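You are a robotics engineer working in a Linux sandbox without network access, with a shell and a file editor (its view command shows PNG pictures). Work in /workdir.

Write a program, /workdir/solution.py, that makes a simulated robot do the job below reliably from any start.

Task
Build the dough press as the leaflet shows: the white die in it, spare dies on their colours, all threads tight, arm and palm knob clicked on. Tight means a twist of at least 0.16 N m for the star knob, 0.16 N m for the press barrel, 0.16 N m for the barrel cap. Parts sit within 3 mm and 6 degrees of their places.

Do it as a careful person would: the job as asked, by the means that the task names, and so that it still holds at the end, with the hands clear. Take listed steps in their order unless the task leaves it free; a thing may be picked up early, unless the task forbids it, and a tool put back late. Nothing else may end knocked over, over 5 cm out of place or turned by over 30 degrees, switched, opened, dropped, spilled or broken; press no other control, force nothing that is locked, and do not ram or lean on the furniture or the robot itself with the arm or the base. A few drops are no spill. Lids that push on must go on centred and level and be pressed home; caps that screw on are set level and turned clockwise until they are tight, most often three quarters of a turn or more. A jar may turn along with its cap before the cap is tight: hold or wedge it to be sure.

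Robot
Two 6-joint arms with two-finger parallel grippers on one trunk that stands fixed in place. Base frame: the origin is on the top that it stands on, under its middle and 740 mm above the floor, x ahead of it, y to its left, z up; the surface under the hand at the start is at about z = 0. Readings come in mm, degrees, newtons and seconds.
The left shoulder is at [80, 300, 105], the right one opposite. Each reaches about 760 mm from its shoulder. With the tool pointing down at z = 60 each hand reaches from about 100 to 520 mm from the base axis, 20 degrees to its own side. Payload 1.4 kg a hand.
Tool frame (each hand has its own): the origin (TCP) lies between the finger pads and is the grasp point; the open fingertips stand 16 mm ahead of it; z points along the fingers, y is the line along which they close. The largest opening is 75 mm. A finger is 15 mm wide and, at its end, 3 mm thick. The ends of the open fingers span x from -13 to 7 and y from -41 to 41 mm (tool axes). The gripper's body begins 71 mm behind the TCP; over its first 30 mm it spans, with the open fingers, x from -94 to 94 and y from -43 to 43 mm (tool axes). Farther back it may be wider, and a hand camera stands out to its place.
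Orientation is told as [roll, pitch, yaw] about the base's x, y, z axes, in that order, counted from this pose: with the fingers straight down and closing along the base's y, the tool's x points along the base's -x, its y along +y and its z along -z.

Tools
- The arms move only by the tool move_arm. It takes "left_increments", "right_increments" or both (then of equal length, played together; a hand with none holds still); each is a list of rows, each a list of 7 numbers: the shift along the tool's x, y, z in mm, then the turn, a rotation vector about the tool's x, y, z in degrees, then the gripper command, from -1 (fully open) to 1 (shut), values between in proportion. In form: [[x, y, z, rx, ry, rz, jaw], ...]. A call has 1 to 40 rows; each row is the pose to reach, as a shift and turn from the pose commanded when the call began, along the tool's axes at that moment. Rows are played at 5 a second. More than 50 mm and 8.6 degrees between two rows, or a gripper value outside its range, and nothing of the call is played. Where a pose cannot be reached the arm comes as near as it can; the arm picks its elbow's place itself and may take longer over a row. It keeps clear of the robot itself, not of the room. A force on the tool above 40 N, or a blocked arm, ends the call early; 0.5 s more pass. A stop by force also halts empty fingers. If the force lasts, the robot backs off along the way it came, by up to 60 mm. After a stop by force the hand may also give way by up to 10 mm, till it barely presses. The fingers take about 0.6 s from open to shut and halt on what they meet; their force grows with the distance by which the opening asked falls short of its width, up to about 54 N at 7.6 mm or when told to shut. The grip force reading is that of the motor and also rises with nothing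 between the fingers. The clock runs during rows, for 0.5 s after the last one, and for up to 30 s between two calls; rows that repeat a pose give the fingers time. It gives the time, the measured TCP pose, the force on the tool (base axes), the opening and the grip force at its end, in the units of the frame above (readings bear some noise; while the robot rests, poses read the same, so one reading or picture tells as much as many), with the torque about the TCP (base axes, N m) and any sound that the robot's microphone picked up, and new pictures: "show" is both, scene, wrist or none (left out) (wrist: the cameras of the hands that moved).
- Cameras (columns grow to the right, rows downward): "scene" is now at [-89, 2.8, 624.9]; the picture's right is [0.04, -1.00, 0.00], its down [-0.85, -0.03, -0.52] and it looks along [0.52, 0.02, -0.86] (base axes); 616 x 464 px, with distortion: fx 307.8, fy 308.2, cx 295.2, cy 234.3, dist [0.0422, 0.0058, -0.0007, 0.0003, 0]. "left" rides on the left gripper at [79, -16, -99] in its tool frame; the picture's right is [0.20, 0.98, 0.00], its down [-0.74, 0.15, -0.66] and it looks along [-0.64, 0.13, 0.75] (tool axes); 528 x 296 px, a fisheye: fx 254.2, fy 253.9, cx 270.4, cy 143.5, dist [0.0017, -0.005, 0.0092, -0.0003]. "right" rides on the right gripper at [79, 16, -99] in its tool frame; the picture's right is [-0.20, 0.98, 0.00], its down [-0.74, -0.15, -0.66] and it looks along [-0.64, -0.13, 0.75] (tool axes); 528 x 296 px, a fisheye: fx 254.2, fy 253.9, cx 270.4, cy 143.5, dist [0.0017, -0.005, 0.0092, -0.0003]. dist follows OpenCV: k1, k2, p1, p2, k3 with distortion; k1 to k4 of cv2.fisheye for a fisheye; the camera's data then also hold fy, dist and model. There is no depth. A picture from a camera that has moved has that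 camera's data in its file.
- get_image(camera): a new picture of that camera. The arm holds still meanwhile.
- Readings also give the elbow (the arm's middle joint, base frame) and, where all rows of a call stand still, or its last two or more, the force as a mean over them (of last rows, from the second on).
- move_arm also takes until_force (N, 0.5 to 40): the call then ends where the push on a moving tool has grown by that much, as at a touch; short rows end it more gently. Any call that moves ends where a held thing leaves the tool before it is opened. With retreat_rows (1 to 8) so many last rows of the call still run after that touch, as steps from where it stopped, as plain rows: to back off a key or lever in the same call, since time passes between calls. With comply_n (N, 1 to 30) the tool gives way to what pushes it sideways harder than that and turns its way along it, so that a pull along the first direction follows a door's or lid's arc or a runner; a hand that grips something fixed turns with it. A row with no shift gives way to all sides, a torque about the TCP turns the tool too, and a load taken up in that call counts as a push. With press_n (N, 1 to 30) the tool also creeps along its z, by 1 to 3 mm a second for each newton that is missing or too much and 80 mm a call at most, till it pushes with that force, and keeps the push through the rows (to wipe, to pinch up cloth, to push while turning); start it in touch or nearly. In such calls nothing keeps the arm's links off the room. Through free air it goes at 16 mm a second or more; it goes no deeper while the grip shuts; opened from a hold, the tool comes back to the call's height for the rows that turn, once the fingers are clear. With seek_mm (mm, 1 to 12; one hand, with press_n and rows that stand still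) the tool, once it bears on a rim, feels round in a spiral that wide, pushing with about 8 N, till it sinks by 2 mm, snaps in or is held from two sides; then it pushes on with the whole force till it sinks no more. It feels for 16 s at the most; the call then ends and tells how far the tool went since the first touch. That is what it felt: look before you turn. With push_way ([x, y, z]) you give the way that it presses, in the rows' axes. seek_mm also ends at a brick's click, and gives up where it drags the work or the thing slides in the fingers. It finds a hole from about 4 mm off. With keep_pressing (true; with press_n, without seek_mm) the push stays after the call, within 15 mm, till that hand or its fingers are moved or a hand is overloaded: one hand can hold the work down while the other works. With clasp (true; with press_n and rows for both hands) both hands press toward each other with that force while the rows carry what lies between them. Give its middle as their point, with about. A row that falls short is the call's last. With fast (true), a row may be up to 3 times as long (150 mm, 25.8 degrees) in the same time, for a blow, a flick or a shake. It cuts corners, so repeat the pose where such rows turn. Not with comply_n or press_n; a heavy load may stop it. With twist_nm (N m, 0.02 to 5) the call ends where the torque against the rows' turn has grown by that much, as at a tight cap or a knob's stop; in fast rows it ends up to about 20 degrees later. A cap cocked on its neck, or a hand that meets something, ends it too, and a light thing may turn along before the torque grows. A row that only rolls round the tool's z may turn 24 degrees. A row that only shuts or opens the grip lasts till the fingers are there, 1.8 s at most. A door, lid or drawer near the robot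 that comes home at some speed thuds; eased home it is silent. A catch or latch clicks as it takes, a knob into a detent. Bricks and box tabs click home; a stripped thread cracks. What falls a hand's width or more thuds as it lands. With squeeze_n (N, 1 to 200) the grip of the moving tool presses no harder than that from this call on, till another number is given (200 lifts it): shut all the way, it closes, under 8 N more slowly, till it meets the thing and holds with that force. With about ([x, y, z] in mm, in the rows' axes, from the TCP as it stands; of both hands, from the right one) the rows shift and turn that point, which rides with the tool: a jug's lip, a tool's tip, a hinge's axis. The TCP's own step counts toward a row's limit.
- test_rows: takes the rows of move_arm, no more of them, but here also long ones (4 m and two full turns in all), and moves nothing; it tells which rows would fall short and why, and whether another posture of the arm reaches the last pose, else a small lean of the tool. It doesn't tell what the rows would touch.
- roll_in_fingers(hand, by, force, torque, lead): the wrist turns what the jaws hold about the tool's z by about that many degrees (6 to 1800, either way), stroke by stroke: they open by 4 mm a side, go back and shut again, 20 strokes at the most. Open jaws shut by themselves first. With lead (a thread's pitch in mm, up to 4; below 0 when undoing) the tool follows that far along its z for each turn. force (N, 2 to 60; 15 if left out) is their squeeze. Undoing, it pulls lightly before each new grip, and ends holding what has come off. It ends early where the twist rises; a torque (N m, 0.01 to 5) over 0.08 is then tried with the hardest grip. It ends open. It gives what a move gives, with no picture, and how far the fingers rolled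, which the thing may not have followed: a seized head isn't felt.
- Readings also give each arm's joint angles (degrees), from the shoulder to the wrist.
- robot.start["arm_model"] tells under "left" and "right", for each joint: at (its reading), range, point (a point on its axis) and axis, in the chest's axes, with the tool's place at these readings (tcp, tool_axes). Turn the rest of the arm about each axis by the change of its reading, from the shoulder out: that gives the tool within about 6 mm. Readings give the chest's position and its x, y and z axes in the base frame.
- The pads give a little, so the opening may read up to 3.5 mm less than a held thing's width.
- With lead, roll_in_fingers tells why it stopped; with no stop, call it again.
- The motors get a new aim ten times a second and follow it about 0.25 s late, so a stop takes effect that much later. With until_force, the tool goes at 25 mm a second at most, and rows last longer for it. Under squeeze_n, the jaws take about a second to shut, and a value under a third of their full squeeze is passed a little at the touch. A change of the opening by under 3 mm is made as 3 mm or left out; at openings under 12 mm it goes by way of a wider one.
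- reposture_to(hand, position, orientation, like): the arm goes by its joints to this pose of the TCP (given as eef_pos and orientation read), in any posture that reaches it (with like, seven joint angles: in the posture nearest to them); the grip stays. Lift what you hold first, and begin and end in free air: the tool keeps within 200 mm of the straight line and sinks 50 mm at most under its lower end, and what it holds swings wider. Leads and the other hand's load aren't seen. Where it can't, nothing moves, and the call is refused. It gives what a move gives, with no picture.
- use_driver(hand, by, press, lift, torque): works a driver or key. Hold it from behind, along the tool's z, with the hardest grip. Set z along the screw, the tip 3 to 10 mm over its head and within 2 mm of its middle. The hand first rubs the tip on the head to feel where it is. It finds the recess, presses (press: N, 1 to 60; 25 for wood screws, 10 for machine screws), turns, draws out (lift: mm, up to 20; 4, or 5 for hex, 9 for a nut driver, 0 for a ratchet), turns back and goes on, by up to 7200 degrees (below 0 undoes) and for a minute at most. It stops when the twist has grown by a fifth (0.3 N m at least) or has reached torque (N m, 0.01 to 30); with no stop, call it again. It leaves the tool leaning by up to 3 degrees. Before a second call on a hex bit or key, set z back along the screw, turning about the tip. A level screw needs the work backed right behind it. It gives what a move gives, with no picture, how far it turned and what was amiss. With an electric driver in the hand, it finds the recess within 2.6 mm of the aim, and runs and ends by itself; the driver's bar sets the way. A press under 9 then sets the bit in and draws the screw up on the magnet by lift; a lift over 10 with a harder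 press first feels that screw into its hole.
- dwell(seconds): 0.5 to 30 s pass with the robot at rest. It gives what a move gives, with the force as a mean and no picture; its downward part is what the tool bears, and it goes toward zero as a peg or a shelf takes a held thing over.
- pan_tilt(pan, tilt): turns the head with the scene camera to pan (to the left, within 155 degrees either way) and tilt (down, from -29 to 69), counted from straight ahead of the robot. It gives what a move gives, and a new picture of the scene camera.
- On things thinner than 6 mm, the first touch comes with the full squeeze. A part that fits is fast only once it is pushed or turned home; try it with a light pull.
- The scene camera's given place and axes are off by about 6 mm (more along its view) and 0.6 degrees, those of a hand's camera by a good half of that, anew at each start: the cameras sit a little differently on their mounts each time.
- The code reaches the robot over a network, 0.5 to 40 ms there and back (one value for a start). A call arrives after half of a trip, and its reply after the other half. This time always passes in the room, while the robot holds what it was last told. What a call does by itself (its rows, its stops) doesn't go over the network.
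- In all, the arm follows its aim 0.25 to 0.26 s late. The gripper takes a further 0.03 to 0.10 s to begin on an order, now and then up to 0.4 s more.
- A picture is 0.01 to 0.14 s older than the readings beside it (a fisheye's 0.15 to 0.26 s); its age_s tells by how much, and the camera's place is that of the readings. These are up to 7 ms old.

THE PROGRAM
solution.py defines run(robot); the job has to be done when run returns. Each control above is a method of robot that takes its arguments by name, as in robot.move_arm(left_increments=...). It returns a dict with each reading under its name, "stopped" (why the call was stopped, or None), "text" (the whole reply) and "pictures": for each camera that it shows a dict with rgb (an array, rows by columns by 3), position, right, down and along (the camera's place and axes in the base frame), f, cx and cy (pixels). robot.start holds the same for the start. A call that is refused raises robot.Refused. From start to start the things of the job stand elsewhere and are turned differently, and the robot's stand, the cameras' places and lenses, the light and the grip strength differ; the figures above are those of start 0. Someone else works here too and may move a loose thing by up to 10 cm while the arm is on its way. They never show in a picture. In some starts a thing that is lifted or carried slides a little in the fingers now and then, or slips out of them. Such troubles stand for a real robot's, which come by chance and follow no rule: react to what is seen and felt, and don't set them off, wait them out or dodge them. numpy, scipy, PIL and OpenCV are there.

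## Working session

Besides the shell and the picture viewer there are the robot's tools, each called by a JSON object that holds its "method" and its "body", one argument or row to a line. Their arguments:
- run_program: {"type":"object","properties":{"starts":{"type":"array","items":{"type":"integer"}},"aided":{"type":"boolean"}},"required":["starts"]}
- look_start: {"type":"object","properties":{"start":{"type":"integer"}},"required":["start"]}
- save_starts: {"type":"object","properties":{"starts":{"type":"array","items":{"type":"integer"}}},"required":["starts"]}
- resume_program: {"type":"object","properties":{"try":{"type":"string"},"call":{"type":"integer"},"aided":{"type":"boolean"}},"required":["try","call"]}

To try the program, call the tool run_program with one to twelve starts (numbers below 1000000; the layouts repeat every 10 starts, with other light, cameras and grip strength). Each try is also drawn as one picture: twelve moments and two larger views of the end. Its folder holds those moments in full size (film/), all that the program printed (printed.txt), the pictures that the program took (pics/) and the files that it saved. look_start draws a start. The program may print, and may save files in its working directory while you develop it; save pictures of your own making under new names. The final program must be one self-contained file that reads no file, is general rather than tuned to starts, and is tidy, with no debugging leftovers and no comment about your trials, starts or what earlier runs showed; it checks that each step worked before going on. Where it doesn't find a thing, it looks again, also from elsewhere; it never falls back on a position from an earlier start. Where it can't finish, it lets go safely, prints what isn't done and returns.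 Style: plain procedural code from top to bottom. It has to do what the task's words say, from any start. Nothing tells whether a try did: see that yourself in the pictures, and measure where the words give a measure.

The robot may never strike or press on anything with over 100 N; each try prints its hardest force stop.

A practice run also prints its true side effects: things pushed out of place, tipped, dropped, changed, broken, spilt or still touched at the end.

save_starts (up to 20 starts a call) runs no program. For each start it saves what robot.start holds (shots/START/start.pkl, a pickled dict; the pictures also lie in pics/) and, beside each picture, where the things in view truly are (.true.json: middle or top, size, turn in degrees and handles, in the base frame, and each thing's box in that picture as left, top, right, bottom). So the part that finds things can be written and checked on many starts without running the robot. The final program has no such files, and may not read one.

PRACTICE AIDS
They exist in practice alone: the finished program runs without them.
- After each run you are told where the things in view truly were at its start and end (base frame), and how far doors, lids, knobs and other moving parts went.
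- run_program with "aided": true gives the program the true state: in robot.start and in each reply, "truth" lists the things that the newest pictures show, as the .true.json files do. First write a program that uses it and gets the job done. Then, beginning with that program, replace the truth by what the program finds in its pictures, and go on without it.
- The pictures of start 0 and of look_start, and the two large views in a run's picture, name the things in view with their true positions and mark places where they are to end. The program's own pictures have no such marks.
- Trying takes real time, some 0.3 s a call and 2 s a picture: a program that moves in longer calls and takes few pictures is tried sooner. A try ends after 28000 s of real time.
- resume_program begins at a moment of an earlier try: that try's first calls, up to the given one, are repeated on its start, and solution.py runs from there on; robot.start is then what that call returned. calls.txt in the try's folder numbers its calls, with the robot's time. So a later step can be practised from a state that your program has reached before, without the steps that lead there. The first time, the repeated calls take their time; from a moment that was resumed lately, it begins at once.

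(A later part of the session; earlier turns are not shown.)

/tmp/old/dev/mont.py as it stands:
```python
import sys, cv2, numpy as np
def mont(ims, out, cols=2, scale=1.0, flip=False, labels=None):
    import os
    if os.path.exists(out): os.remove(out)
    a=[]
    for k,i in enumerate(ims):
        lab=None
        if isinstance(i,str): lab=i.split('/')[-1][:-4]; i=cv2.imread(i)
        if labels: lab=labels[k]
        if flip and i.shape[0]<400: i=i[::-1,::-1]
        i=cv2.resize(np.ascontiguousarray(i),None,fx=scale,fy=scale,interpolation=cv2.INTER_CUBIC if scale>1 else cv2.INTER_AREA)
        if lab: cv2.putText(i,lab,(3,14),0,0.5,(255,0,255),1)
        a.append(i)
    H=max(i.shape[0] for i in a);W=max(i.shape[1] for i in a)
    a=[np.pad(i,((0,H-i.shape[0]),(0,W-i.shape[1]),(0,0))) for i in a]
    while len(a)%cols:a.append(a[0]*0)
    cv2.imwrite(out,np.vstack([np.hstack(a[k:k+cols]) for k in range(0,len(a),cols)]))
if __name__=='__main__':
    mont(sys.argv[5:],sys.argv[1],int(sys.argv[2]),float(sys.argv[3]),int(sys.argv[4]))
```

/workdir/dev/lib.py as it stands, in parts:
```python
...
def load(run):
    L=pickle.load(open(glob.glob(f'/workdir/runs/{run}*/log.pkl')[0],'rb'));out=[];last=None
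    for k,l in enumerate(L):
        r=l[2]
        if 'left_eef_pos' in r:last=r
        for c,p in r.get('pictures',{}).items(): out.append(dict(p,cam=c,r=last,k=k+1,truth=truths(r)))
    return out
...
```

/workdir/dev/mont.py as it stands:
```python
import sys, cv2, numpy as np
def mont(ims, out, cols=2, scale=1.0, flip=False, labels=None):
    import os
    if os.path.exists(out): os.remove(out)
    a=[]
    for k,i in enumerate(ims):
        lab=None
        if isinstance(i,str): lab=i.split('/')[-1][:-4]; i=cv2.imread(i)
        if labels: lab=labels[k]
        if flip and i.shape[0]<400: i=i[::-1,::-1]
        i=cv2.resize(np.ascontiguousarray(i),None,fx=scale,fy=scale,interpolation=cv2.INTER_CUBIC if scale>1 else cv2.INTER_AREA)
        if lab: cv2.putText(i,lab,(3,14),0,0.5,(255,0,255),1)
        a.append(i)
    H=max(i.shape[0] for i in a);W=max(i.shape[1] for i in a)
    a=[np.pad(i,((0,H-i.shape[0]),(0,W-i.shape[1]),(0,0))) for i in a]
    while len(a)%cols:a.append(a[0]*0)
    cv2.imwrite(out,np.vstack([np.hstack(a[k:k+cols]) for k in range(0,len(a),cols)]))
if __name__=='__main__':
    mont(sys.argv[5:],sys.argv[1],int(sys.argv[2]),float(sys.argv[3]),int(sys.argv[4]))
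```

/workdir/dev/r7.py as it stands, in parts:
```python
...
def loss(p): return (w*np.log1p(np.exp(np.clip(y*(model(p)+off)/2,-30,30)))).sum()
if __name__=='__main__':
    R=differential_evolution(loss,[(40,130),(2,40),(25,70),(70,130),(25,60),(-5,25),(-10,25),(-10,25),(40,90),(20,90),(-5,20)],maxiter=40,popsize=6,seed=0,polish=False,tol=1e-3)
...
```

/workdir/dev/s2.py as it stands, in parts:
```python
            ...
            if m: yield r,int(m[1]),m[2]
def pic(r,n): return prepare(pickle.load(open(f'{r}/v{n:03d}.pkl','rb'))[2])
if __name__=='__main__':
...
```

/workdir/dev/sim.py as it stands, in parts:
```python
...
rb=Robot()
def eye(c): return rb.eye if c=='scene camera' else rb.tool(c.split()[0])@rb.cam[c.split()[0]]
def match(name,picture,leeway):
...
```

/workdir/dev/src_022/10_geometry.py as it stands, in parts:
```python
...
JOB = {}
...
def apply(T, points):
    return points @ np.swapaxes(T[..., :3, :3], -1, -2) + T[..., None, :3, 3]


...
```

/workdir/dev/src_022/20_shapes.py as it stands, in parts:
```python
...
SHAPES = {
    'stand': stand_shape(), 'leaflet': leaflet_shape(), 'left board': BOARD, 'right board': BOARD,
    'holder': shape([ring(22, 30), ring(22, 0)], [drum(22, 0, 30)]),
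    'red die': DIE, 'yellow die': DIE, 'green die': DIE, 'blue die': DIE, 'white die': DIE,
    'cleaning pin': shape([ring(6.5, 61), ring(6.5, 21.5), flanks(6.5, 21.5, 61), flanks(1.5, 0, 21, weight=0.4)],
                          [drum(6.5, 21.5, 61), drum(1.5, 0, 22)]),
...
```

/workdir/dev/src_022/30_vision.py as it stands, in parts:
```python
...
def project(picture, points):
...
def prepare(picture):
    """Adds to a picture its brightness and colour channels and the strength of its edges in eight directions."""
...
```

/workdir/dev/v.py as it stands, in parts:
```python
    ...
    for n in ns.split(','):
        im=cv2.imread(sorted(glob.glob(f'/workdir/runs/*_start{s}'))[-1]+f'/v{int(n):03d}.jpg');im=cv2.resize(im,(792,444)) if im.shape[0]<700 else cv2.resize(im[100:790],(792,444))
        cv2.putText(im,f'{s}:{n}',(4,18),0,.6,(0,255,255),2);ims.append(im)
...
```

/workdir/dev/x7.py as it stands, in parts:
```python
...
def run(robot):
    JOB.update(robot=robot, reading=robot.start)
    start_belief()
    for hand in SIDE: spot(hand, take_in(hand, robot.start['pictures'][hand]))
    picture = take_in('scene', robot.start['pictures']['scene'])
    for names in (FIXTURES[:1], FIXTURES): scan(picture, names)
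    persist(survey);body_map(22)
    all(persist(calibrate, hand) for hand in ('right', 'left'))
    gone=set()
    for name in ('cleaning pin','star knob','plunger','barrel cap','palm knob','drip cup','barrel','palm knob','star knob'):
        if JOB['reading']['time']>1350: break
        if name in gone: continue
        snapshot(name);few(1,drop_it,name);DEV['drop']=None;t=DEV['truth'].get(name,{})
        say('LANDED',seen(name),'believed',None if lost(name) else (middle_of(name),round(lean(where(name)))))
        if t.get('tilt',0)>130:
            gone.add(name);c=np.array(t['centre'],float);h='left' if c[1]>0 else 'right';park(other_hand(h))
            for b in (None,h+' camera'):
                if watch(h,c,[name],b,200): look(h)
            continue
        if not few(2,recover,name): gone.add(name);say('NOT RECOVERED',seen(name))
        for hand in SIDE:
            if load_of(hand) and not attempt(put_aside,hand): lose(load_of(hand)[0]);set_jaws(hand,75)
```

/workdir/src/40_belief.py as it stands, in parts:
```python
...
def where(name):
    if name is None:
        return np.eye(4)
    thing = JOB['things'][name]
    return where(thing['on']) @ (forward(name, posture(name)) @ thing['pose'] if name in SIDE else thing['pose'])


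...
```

View /tmp/a.png

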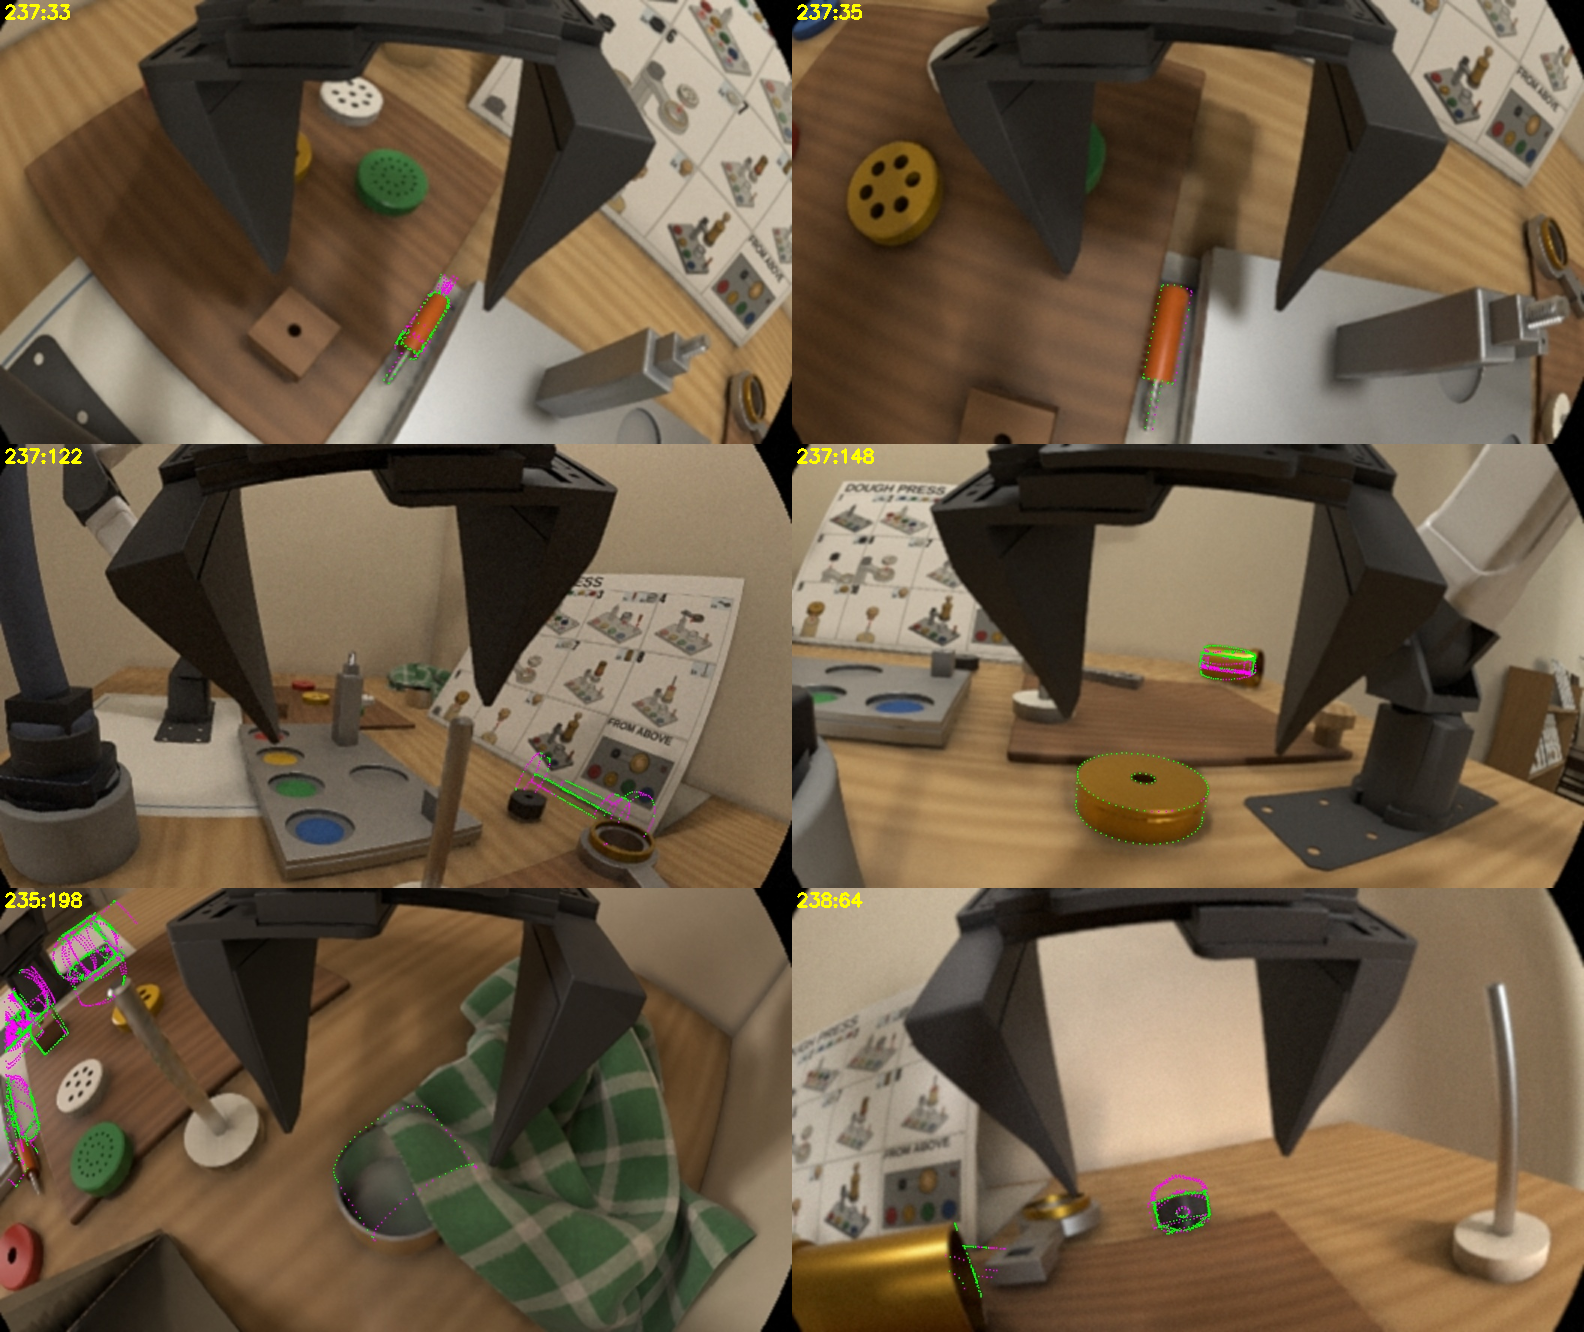

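```bash
cd /workdir/dev; cat > r8.py <<'E'
from lib import *
def loadv(s,n):
    J,r,p,T=pickle.load(open(sorted(glob.glob(f'/workdir/runs/*_start{s}'))[-1]+f'/v{n:03d}.pkl','rb'))
    JOB.clear();JOB.update({'fallen':set(),**J});JOB['reading']=r;JOB['tries']=0
    return {**prepare(p),'camera':p['camera'],'arms':p['arms']},T
def views(s,name,lo,hi,hand=True):
    out=[]
    for f in sorted(glob.glob(sorted(glob.glob(f'/workdir/runs/*_start{s}'))[-1]+'/v*.pkl')):
        n=int(f[-7:-4])
        if lo<=n<=hi:
            J,r,p,T=pickle.load(open(f,'rb'))
            if name in T and T[name]['n']==n and (p['camera']!='scene camera')==hand: out.append(n)
    return out
if __name__=='__main__':
    ims=[]
    for s,name,lo,hi in ((238,'star knob',55,186),(237,'plunger',120,146),(230,'star knob',95,106),(230,'star knob',344,350),(238,'palm knob',268,280),(238,'plunger',198,220)):
        for n in views(s,name,lo,hi)[:7]:
            pic,T=loadv(s,n);t=T[name];c=apply(inv(where(pic['camera'])),np.array([t['centre']],float));u=project(pic,c)[0]
            w=int(min(250,2.9*SHAPES[name]['size']*254/norm(c)))
            im=cv2.resize(cv2.getRectSubPix(np.ascontiguousarray(pic['rgb'][...,::-1]),(w,w),tuple(map(float,u))),(200,200),interpolation=cv2.INTER_CUBIC)[::-1,::-1].copy()
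            im=(255*(im/255.)**.7).astype(np.uint8);cv2.putText(im,'%d:%d t%d'%(s,n,t.get('tilt',0)),(3,15),0,.5,(0,0,255));ims.append(im)
    while len(ims)%8: ims.append(ims[0]*0)
    cv2.imwrite('/tmp/a.png',np.vstack([np.hstack(ims[k:k+8]) for k in range(0,len(ims),8)]))
E
OMP_NUM_THREADS=1 python3 r8.py
```

```text
(no output)
```

View /tmp/a.png

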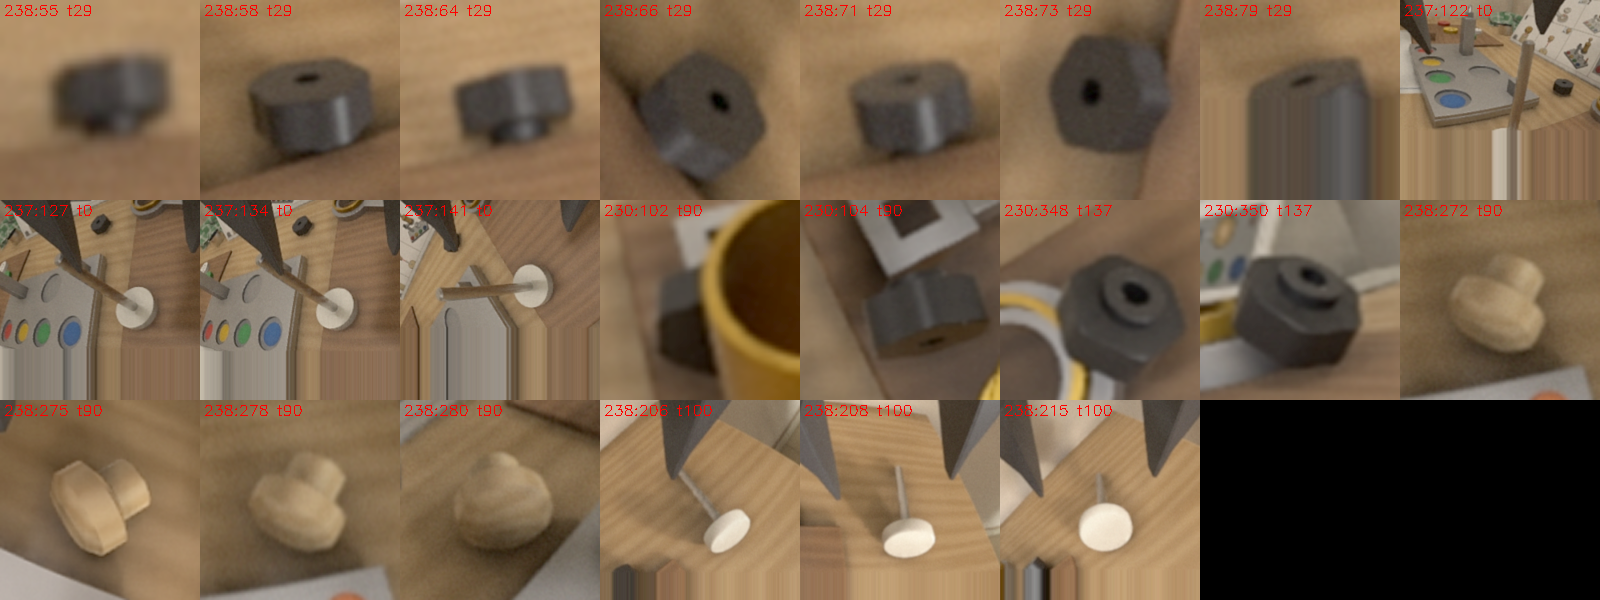

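```bash
cd /workdir; wc -l src/*.py; cat src/10_geometry.py src/20_shapes.py
```

```text
  129 src/10_geometry.py
  160 src/20_shapes.py
  171 src/30_vision.py
  164 src/40_belief.py
   75 src/45_look.py
  263 src/47_find.py
  112 src/50_room.py
  145 src/55_motion.py
  168 src/60_plan.py
  124 src/65_seek.py
  271 src/70_handle.py
  120 src/80_run.py
 1902 total
"""Builds the dough press: the left hand assembles, the right hand passes parts over.

Lengths are in mm, angles in degrees, poses are 4 x 4 matrices in the base frame.
"""
import itertools

import cv2
import numpy as np
from numpy.linalg import inv, norm
from scipy.spatial import ConvexHull, cKDTree
from scipy.spatial.transform import Rotation

JOB = {}


# ---------------------------------------------------------------- poses

def shift(x=0.0, y=0.0, z=0.0):
    x, y, z = np.broadcast_arrays(x, y, z)
    T = np.tile(np.eye(4), x.shape + (1, 1))
    T[..., 0, 3], T[..., 1, 3], T[..., 2, 3] = x, y, z
    return T


def turn(axis, degrees):
    i = ('xyz'.index(axis) + 1) % 3
    j = (i + 1) % 3
    a = np.radians(degrees)
    T = np.tile(np.eye(4), np.shape(a) + (1, 1))
    T[..., i, i] = T[..., j, j] = np.cos(a)
    T[..., j, i], T[..., i, j] = np.sin(a), -np.sin(a)
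    return T


def apply(T, points):
    return points @ np.swapaxes(T[..., :3, :3], -1, -2) + T[..., None, :3, 3]


def unit(v):
    return v / np.maximum(norm(v, axis=-1, keepdims=True), 1e-9)


def angle(y, x):
    return np.degrees(np.arctan2(y, x))


def twist(v):
    """The pose given by a shift and a rotation vector."""
    v = np.asarray(v, float)
    T = shift(v[..., 0], v[..., 1], v[..., 2])
    T[..., :3, :3] = Rotation.from_rotvec(v[..., 3:], degrees=True).as_matrix()
    return T


def untwist(T):
    return np.concatenate([T[..., :3, 3], Rotation.from_matrix(T[..., :3, :3]).as_rotvec(degrees=True)], -1)


def adjoint(T):
    """Carries a small twist in the frame T over to the frame that T is given in."""
    A = np.zeros((6, 6))
    A[:3, :3] = A[3:, 3:] = T[:3, :3]
    A[:3, 3:] = np.radians(np.cross(T[:3, 3], T[:3, :3].T).T)
    return A


def spread(mm, degrees):
    return np.diag(np.r_[np.broadcast_to(mm, 3), np.broadcast_to(degrees, 3)] ** 2.0)


def lean(T):
    """The angle between a pose's z axis and the vertical."""
    return angle(np.hypot(T[..., 0, 2], T[..., 1, 2]), T[..., 2, 2])


DOWN = np.diag([-1.0, 1.0, -1.0, 1.0])


# ---------------------------------------------------------------- arm kinematics

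SIDE = {'left': 1.0, 'right': -1.0}
SHOULDER, UPPER_ARM, FOREARM, FOREARM_RISE, WRIST, PALM, FINGER_OFFSET = 20.0, 264.0, 245.0, 60.0, 74.0, 166.1, 44.3
LOWEST = np.array([-95.0, -60.0, 26.0, -80.0, 15.0, -112.0])
HIGHEST = np.array([125.0, 105.0, 165.0, 83.0, 165.0, 112.0])


def link_frames(hand, q):
    """The frames of the six joints and of the tool."""
    s, q = SIDE[hand], np.asarray(q, float)
    steps = (shift(60, 300 * s, 105) @ turn('z', -s * q[..., 0]), shift(SHOULDER) @ turn('y', q[..., 1]),
             shift(z=UPPER_ARM) @ turn('y', q[..., 2]), shift(-FOREARM_RISE, 0, FOREARM) @ turn('y', q[..., 3]),
             shift(z=WRIST) @ turn('x', s * (90 - q[..., 4])), turn('z', -s * q[..., 5]), shift(FINGER_OFFSET, 0, PALM))
    return list(itertools.accumulate(steps, np.matmul))


def forward(hand, q):
    return link_frames(hand, q)[-1]


def inverse(hand, T):
    """Joint angles for tool poses; the elbow comes out straight where a pose is too far."""
    s = SIDE[hand]
    T = shift(-60, -300 * s, -105) @ T @ shift(-FINGER_OFFSET, 0, -PALM)
    swing = angle(T[..., 1, 3], T[..., 0, 3])
    T = shift(-SHOULDER) @ turn('z', -swing) @ T
    pitch = angle(T[..., 0, 2], T[..., 2, 2]) % 360
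    aside = -np.degrees(np.arcsin(np.clip(T[..., 1, 2], -1, 1)))
    rest = turn('x', -aside) @ turn('y', -pitch) @ T
    x = T[..., 0, 3] - WRIST * np.sin(np.radians(pitch))
    z = T[..., 2, 3] - WRIST * np.cos(np.radians(pitch))
    length = np.hypot(FOREARM, FOREARM_RISE)
    bend = np.arccos(np.clip((x * x + z * z - UPPER_ARM ** 2 - length ** 2) / (2 * UPPER_ARM * length), -1, 1))
    upper = angle(x, z) - angle(length * np.sin(bend), UPPER_ARM + length * np.cos(bend))
    elbow = np.degrees(bend) + angle(FOREARM_RISE, FOREARM)
    return np.stack([-s * swing, upper, elbow, pitch - upper - elbow, 90 - s * aside,
                     -s * angle(rest[..., 1, 0], rest[..., 0, 0])], -1)


def joint_twists(hand, q):
    """The tool's twist in the base frame per degree of each joint, and each joint's lever to the hand's weight."""
    frames = link_frames(hand, q)
    s = SIDE[hand]
    axes = np.array([F[:3, k] * sign for F, k, sign in zip(frames, (2, 1, 1, 1, 0, 2), (-s, 1, 1, 1, -s, -s))])
    points = np.array([F[:3, 3] for F in frames[:6]])
    weight = apply(frames[-1], np.array([[-20.0, 0, -85]]))
    levers = (axes * np.cross(weight - points, [0, 0, -0.001])).sum(1)
    return np.c_[np.radians(np.cross(points, axes)), axes].T, levers


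# ---------------------------------------------------------------- shapes
# A shape has edges (point, direction, radius of rounding, weight) to match with pictures, and convex solids
# (sign, planes, cylinder) that hide things and are in the way.

def ring(r, z, x=0.0, y=0.0, weight=1.0):
    a = np.linspace(0, 2 * np.pi, int(max(12, 2.2 * r)), endpoint=False)
    c, s, o = np.cos(a), np.sin(a), np.zeros_like(a)
    return np.c_[x + r * c, y + r * s, z + o, -s, c, o, o, o + weight]


def line(p, q, weight=1.0, radius=0.0, gap=3.0):
    p, q = np.array(p, float), np.array(q, float)
    n = int(max(2, norm(q - p) / gap))
    along = (np.arange(n)[:, None] + 0.5) / n
    return np.c_[p + along * (q - p), np.tile(unit(q - p), (n, 1)), np.full(n, radius), np.full(n, weight)]


def flanks(r, z0, z1, x=0.0, y=0.0, weight=1.0):
    return np.vstack([line((x, y, z0), (x, y, z1), weight, k) for k in (r, -r)])


def corners(a, b, x=0.0, y=0.0):
    return [(x + a, y + b), (x - a, y + b), (x - a, y - b), (x + a, y - b)]


def outline(points, z, weight=1.0, gap=3.0):
    return np.vstack([line((*points[k - 1], z), (*points[k], z), weight, gap=gap) for k in range(len(points))])


def uprights(points, z0, z1, weight=1.0):
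    return np.vstack([line((*p, z0), (*p, z1), weight) for p in points])


def drum(r, z0, z1, x=0.0, y=0.0, sign=1):
    return sign, np.array([[0, 0, 1, -z1], [0, 0, -1, z0]], float), (x, y, r)


def hull(points, sign=1):
    return sign, np.unique(ConvexHull(points).equations.round(6), axis=0), None


def prism(points, z0, z1, sign=1):
    return hull([(*p, z) for p in points for z in (z0, z1)], sign)


def shape(edges, solids):
    edges = np.vstack(edges)
    middle = (edges[:, :3].min(0) + edges[:, :3].max(0)) / 2
    size = (norm(edges[:, :3] - middle, axis=1) + abs(edges[:, 6])).max()
    return {'edges': edges, 'solids': solids, 'middle': middle, 'size': size, 'hides itself': True}


def distance(solids, points):
    """How far points lie outside the solids; below 0 inside."""
    out = np.full(points.shape[:-1], np.inf)
    for sign, planes, cylinder in solids:
        d = (points @ planes[:, :3].T + planes[:, 3]).max(-1)
        if cylinder:
            d = np.maximum(d, np.hypot(points[..., 0] - cylinder[0], points[..., 1] - cylinder[1]) - cylinder[2])
        out = np.minimum(out, d) if sign > 0 else np.maximum(out, -d)
    return out


def blocked(solids, points, eye, grown):
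    """Which points the solids, grown by so much, hide from the eye."""
    way = unit(eye - points)
    probes = []
    for sign, planes, cylinder in solids:
        if sign < 0:
            continue
        slope = way @ planes[:, :3].T + 1e-9
        t = -(points @ planes[:, :3].T + planes[:, 3] - grown) / slope
        near, far = np.where(slope < 0, t, 0.6).max(1), np.where(slope > 0, t, np.inf).min(1)
        if cylinder:
            p, d = points[:, :2] - cylinder[:2], way[:, :2]
            a, b = (d * d).sum(1) + 1e-9, (p * d).sum(1)
            root = np.sqrt(np.maximum(b * b - a * ((p * p).sum(1) - (cylinder[2] + grown) ** 2), 0))
            near, far = np.maximum(near, (-b - root) / a), np.minimum(far, (root - b) / a)
        probes += [np.maximum(near, 0.6) + 0.1, far - 0.1]
    t = np.clip(np.stack(probes, 1), 0.6, norm(eye - points, axis=1, keepdims=True))
    return (distance(solids, points[:, None] + t[..., None] * way[:, None]) < grown).any(1)


POCKETS = {'red die': -99.0, 'yellow die': -33.0, 'green die': 33.0, 'blue die': 99.0}
POCKET_ROW, POST, PRESS_AXIS, PIN_BLOCK = -42.0, (-60.0, 36.0), (30.0, 36.0), (112.0, 45.0)
PLATE_TOP, POCKET_FLOOR, POST_TOP, TENON_TOP, STUD_TOP, BLOCK_TOP = 16.0, 12.0, 93.5, 105.3, 120.0, 38.0


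def stand_shape():
    edges = [outline(corners(134, 74), PLATE_TOP, 0.7, 5), ring(27.1, PLATE_TOP, *PRESS_AXIS),
             ring(2.3, BLOCK_TOP, *PIN_BLOCK), flanks(3.75, TENON_TOP, STUD_TOP - 2, *POST)]
    solids = [prism(corners(134, 74), 0, PLATE_TOP), drum(27.1, POCKET_FLOOR, 30, *PRESS_AXIS, -1)]
    for x in POCKETS.values():
        edges += [ring(16.8, 12.1, x, POCKET_ROW, 2), ring(23.85, PLATE_TOP, x, POCKET_ROW)]
        solids.append(drum(23.85, POCKET_FLOOR, 30, x, POCKET_ROW, -1))
    for place, half, z0, z1 in ((POST, 11.5, PLATE_TOP, POST_TOP), (POST, 6.85, POST_TOP, TENON_TOP),
                                (PIN_BLOCK, 8.85, PLATE_TOP, BLOCK_TOP)):
        square = corners(half, half, *place)
        edges += [uprights(square, z0, z1), outline(square, z1), outline(square, z0, 0.5)]
        solids.append(prism(square, 0, z1))
    return shape(edges, solids + [drum(3.75, 0, STUD_TOP, *POST)])


def arm_shape():
    block, bar = corners(15.8, 15.8), corners(21.5, 10.8, 37.3)
    edges = [ring(26.8, 19.7, 90), ring(23.4, 19.7, 90), ring(26.8, 11.5, 90), ring(33, 11.5, 90), ring(33, 0, 90, 0, 0.5),
             ring(18.7, 14.8, 90), ring(23.4, 14.8, 90, 0, 0.5), ring(18.7, 0, 90, 0, 0.5), outline(block, 11.5, 1.5),
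             outline(block, 0, 0.7), uprights(block, 0, 11.5, 0.5), outline(corners(7.35, 7.35), 11.5, 2, 2.5)]
    edges += [line((15.8, y, z), (59, y, z), weight) for y in (10.8, -10.8) for z, weight in ((11.3, 1.5), (0.5, 0.7))]
    solids = [drum(33, 0, 11.5, 90), drum(26.8, 0, 19.7, 90), prism(block, 0, 11.5), prism(bar, 0.5, 11.3),
              drum(23.4, 14.8, 30, 90, 0, -1), drum(18.7, -1, 30, 90, 0, -1), prism(corners(7.35, 7.35), -1, 30, -1)]
    return shape(edges, solids)


def hand_shape(opening):
    edges, solids = [], [prism(corners(54, 50, -42), -130, -66)]
    for s in (1, -1):
        tip = [(x, y, 15.1) for x in (6.7, -5.9) for y in (0, 2.7)]
        knee = [(7.4, 7.1, -12.6), (9.3, 0, -12.6), (-26.1, 0, -12.6), (-26.1, 5, -12.6)]
        root = [(9, 30, -50), (14.5, 30, -70), (14.5, 0, -70), (-90, 0, -62), (-90, 26, -62)]
        slider = [(x, y, z) for x in (16, -60) for y in (-30, 30) for z in (-60, -70)]
        ends = [(-5.9, 0, 15), (-34.4, 0, -24), (6.7, 2.7, 15.1), (7.4, 7.1, -12.6), (7.4, 18.6, -40), (6.7, 0, 15.1)]
        tip, knee, root, slider, ends = ((np.array(p) + (0, opening / 2, 0)) * (1, s, 1) for p in (tip, knee, root, slider, ends))
        solids += [hull(np.r_[tip, knee]), hull(np.r_[knee, root]), hull(slider)]
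        edges += [line(ends[a], ends[b], gap=2.5) for a, b in ((0, 1), (2, 3), (3, 4), (5, 0), (5, 2))]
    return {**shape(edges, solids), 'size': 400.0, 'hides itself': False}


def leaflet_shape():
    sheet = [(-96, -210, 0), (-96, 210, 0), (38, 210, 265), (38, -210, 265)]
    return shape([line(sheet[k - 1], sheet[k], gap=8) for k in range(4)], [hull(sheet + [(97, -210, 0), (97, 210, 0)])])


STAR = np.array([(16.85 + 1.15 * np.cos(6 * a)) * np.array([np.cos(a), np.sin(a)]) for a in np.radians(np.arange(0, 360, 15))])
DIE = shape([ring(22.6, 11.1), ring(22.5, 0.5, weight=0.7), flanks(23, 2, 10)], [drum(22.5, 0.5, 11.1)])
BOARD = shape([outline(corners(125, 125), 8, gap=6)], [prism(corners(125, 125), 0, 8)])
SHAPES = {
    'stand': stand_shape(), 'leaflet': leaflet_shape(), 'left board': BOARD, 'right board': BOARD,
    'holder': shape([ring(22, 30), ring(22, 0)], [drum(22, 0, 30)]),
    'red die': DIE, 'yellow die': DIE, 'green die': DIE, 'blue die': DIE, 'white die': DIE,
    'cleaning pin': shape([ring(6.5, 61), ring(6.5, 21.5), flanks(6.5, 21.5, 61), flanks(1.5, 0, 21, weight=0.4)],
                          [drum(6.5, 21.5, 61), drum(1.5, 0, 22)]),
    'drip cup': shape([ring(26, 33.7), ring(23.9, 33.7), ring(26, 1, weight=0.5), ring(23.9, 3, weight=0.4), flanks(26, 1, 33)],
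                      [drum(26, 0, 33.7), drum(23.9, 3, 40, sign=-1)]),
    'press arm': arm_shape(),
    'star knob': shape([outline(STAR, 19), outline(STAR, 5, 0.7), ring(3.9, 19), ring(10.5, 0), flanks(10.5, 0, 5)]
                       + [flanks(5, 5, 19, *(lobe * 13 / 18)) for lobe in STAR[::4]], [prism(STAR[::4], 5, 19), drum(10.5, 0, 6)]),
    'barrel': shape([ring(30, 0), ring(27.9, 0, weight=0.5), ring(30, 12), flanks(30, 0, 12), flanks(26.5, 12, 85),
                     ring(26.5, 85), ring(24.3, 85, weight=0.7)],
                    [drum(30, 0, 12), drum(26.5, 1, 85), drum(24.3, -1, 90, sign=-1), drum(27.9, -1, 8, sign=-1)]),
    'plunger': shape([ring(23, 10), ring(23, 0, weight=0.5), flanks(23, 0, 10), flanks(4.9, 10, 115), ring(4.9, 115), ring(4.9, 10)],
                     [drum(23, 0, 10), drum(4.9, 0, 115)]),
    'barrel cap': shape([ring(30.2, 16), ring(5.45, 16), ring(30.2, 0, weight=0.6), flanks(30.2, 0, 16)],
                        [drum(30, 0, 16), drum(5.45, -1, 20, sign=-1)]),
    'palm knob': shape([ring(20.1, 17.5), ring(20.1, 29), flanks(20.1, 17.5, 29), ring(14.5, 34, weight=0.4), ring(11.7, 0),
                        flanks(11.7, 0, 17.5)], [drum(20, 17.5, 29), drum(17, 18, 31.5), drum(14.5, 18, 34), drum(11.7, 0, 18)]),
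}
FLAT = ('left board', 'right board', 'holder')
```

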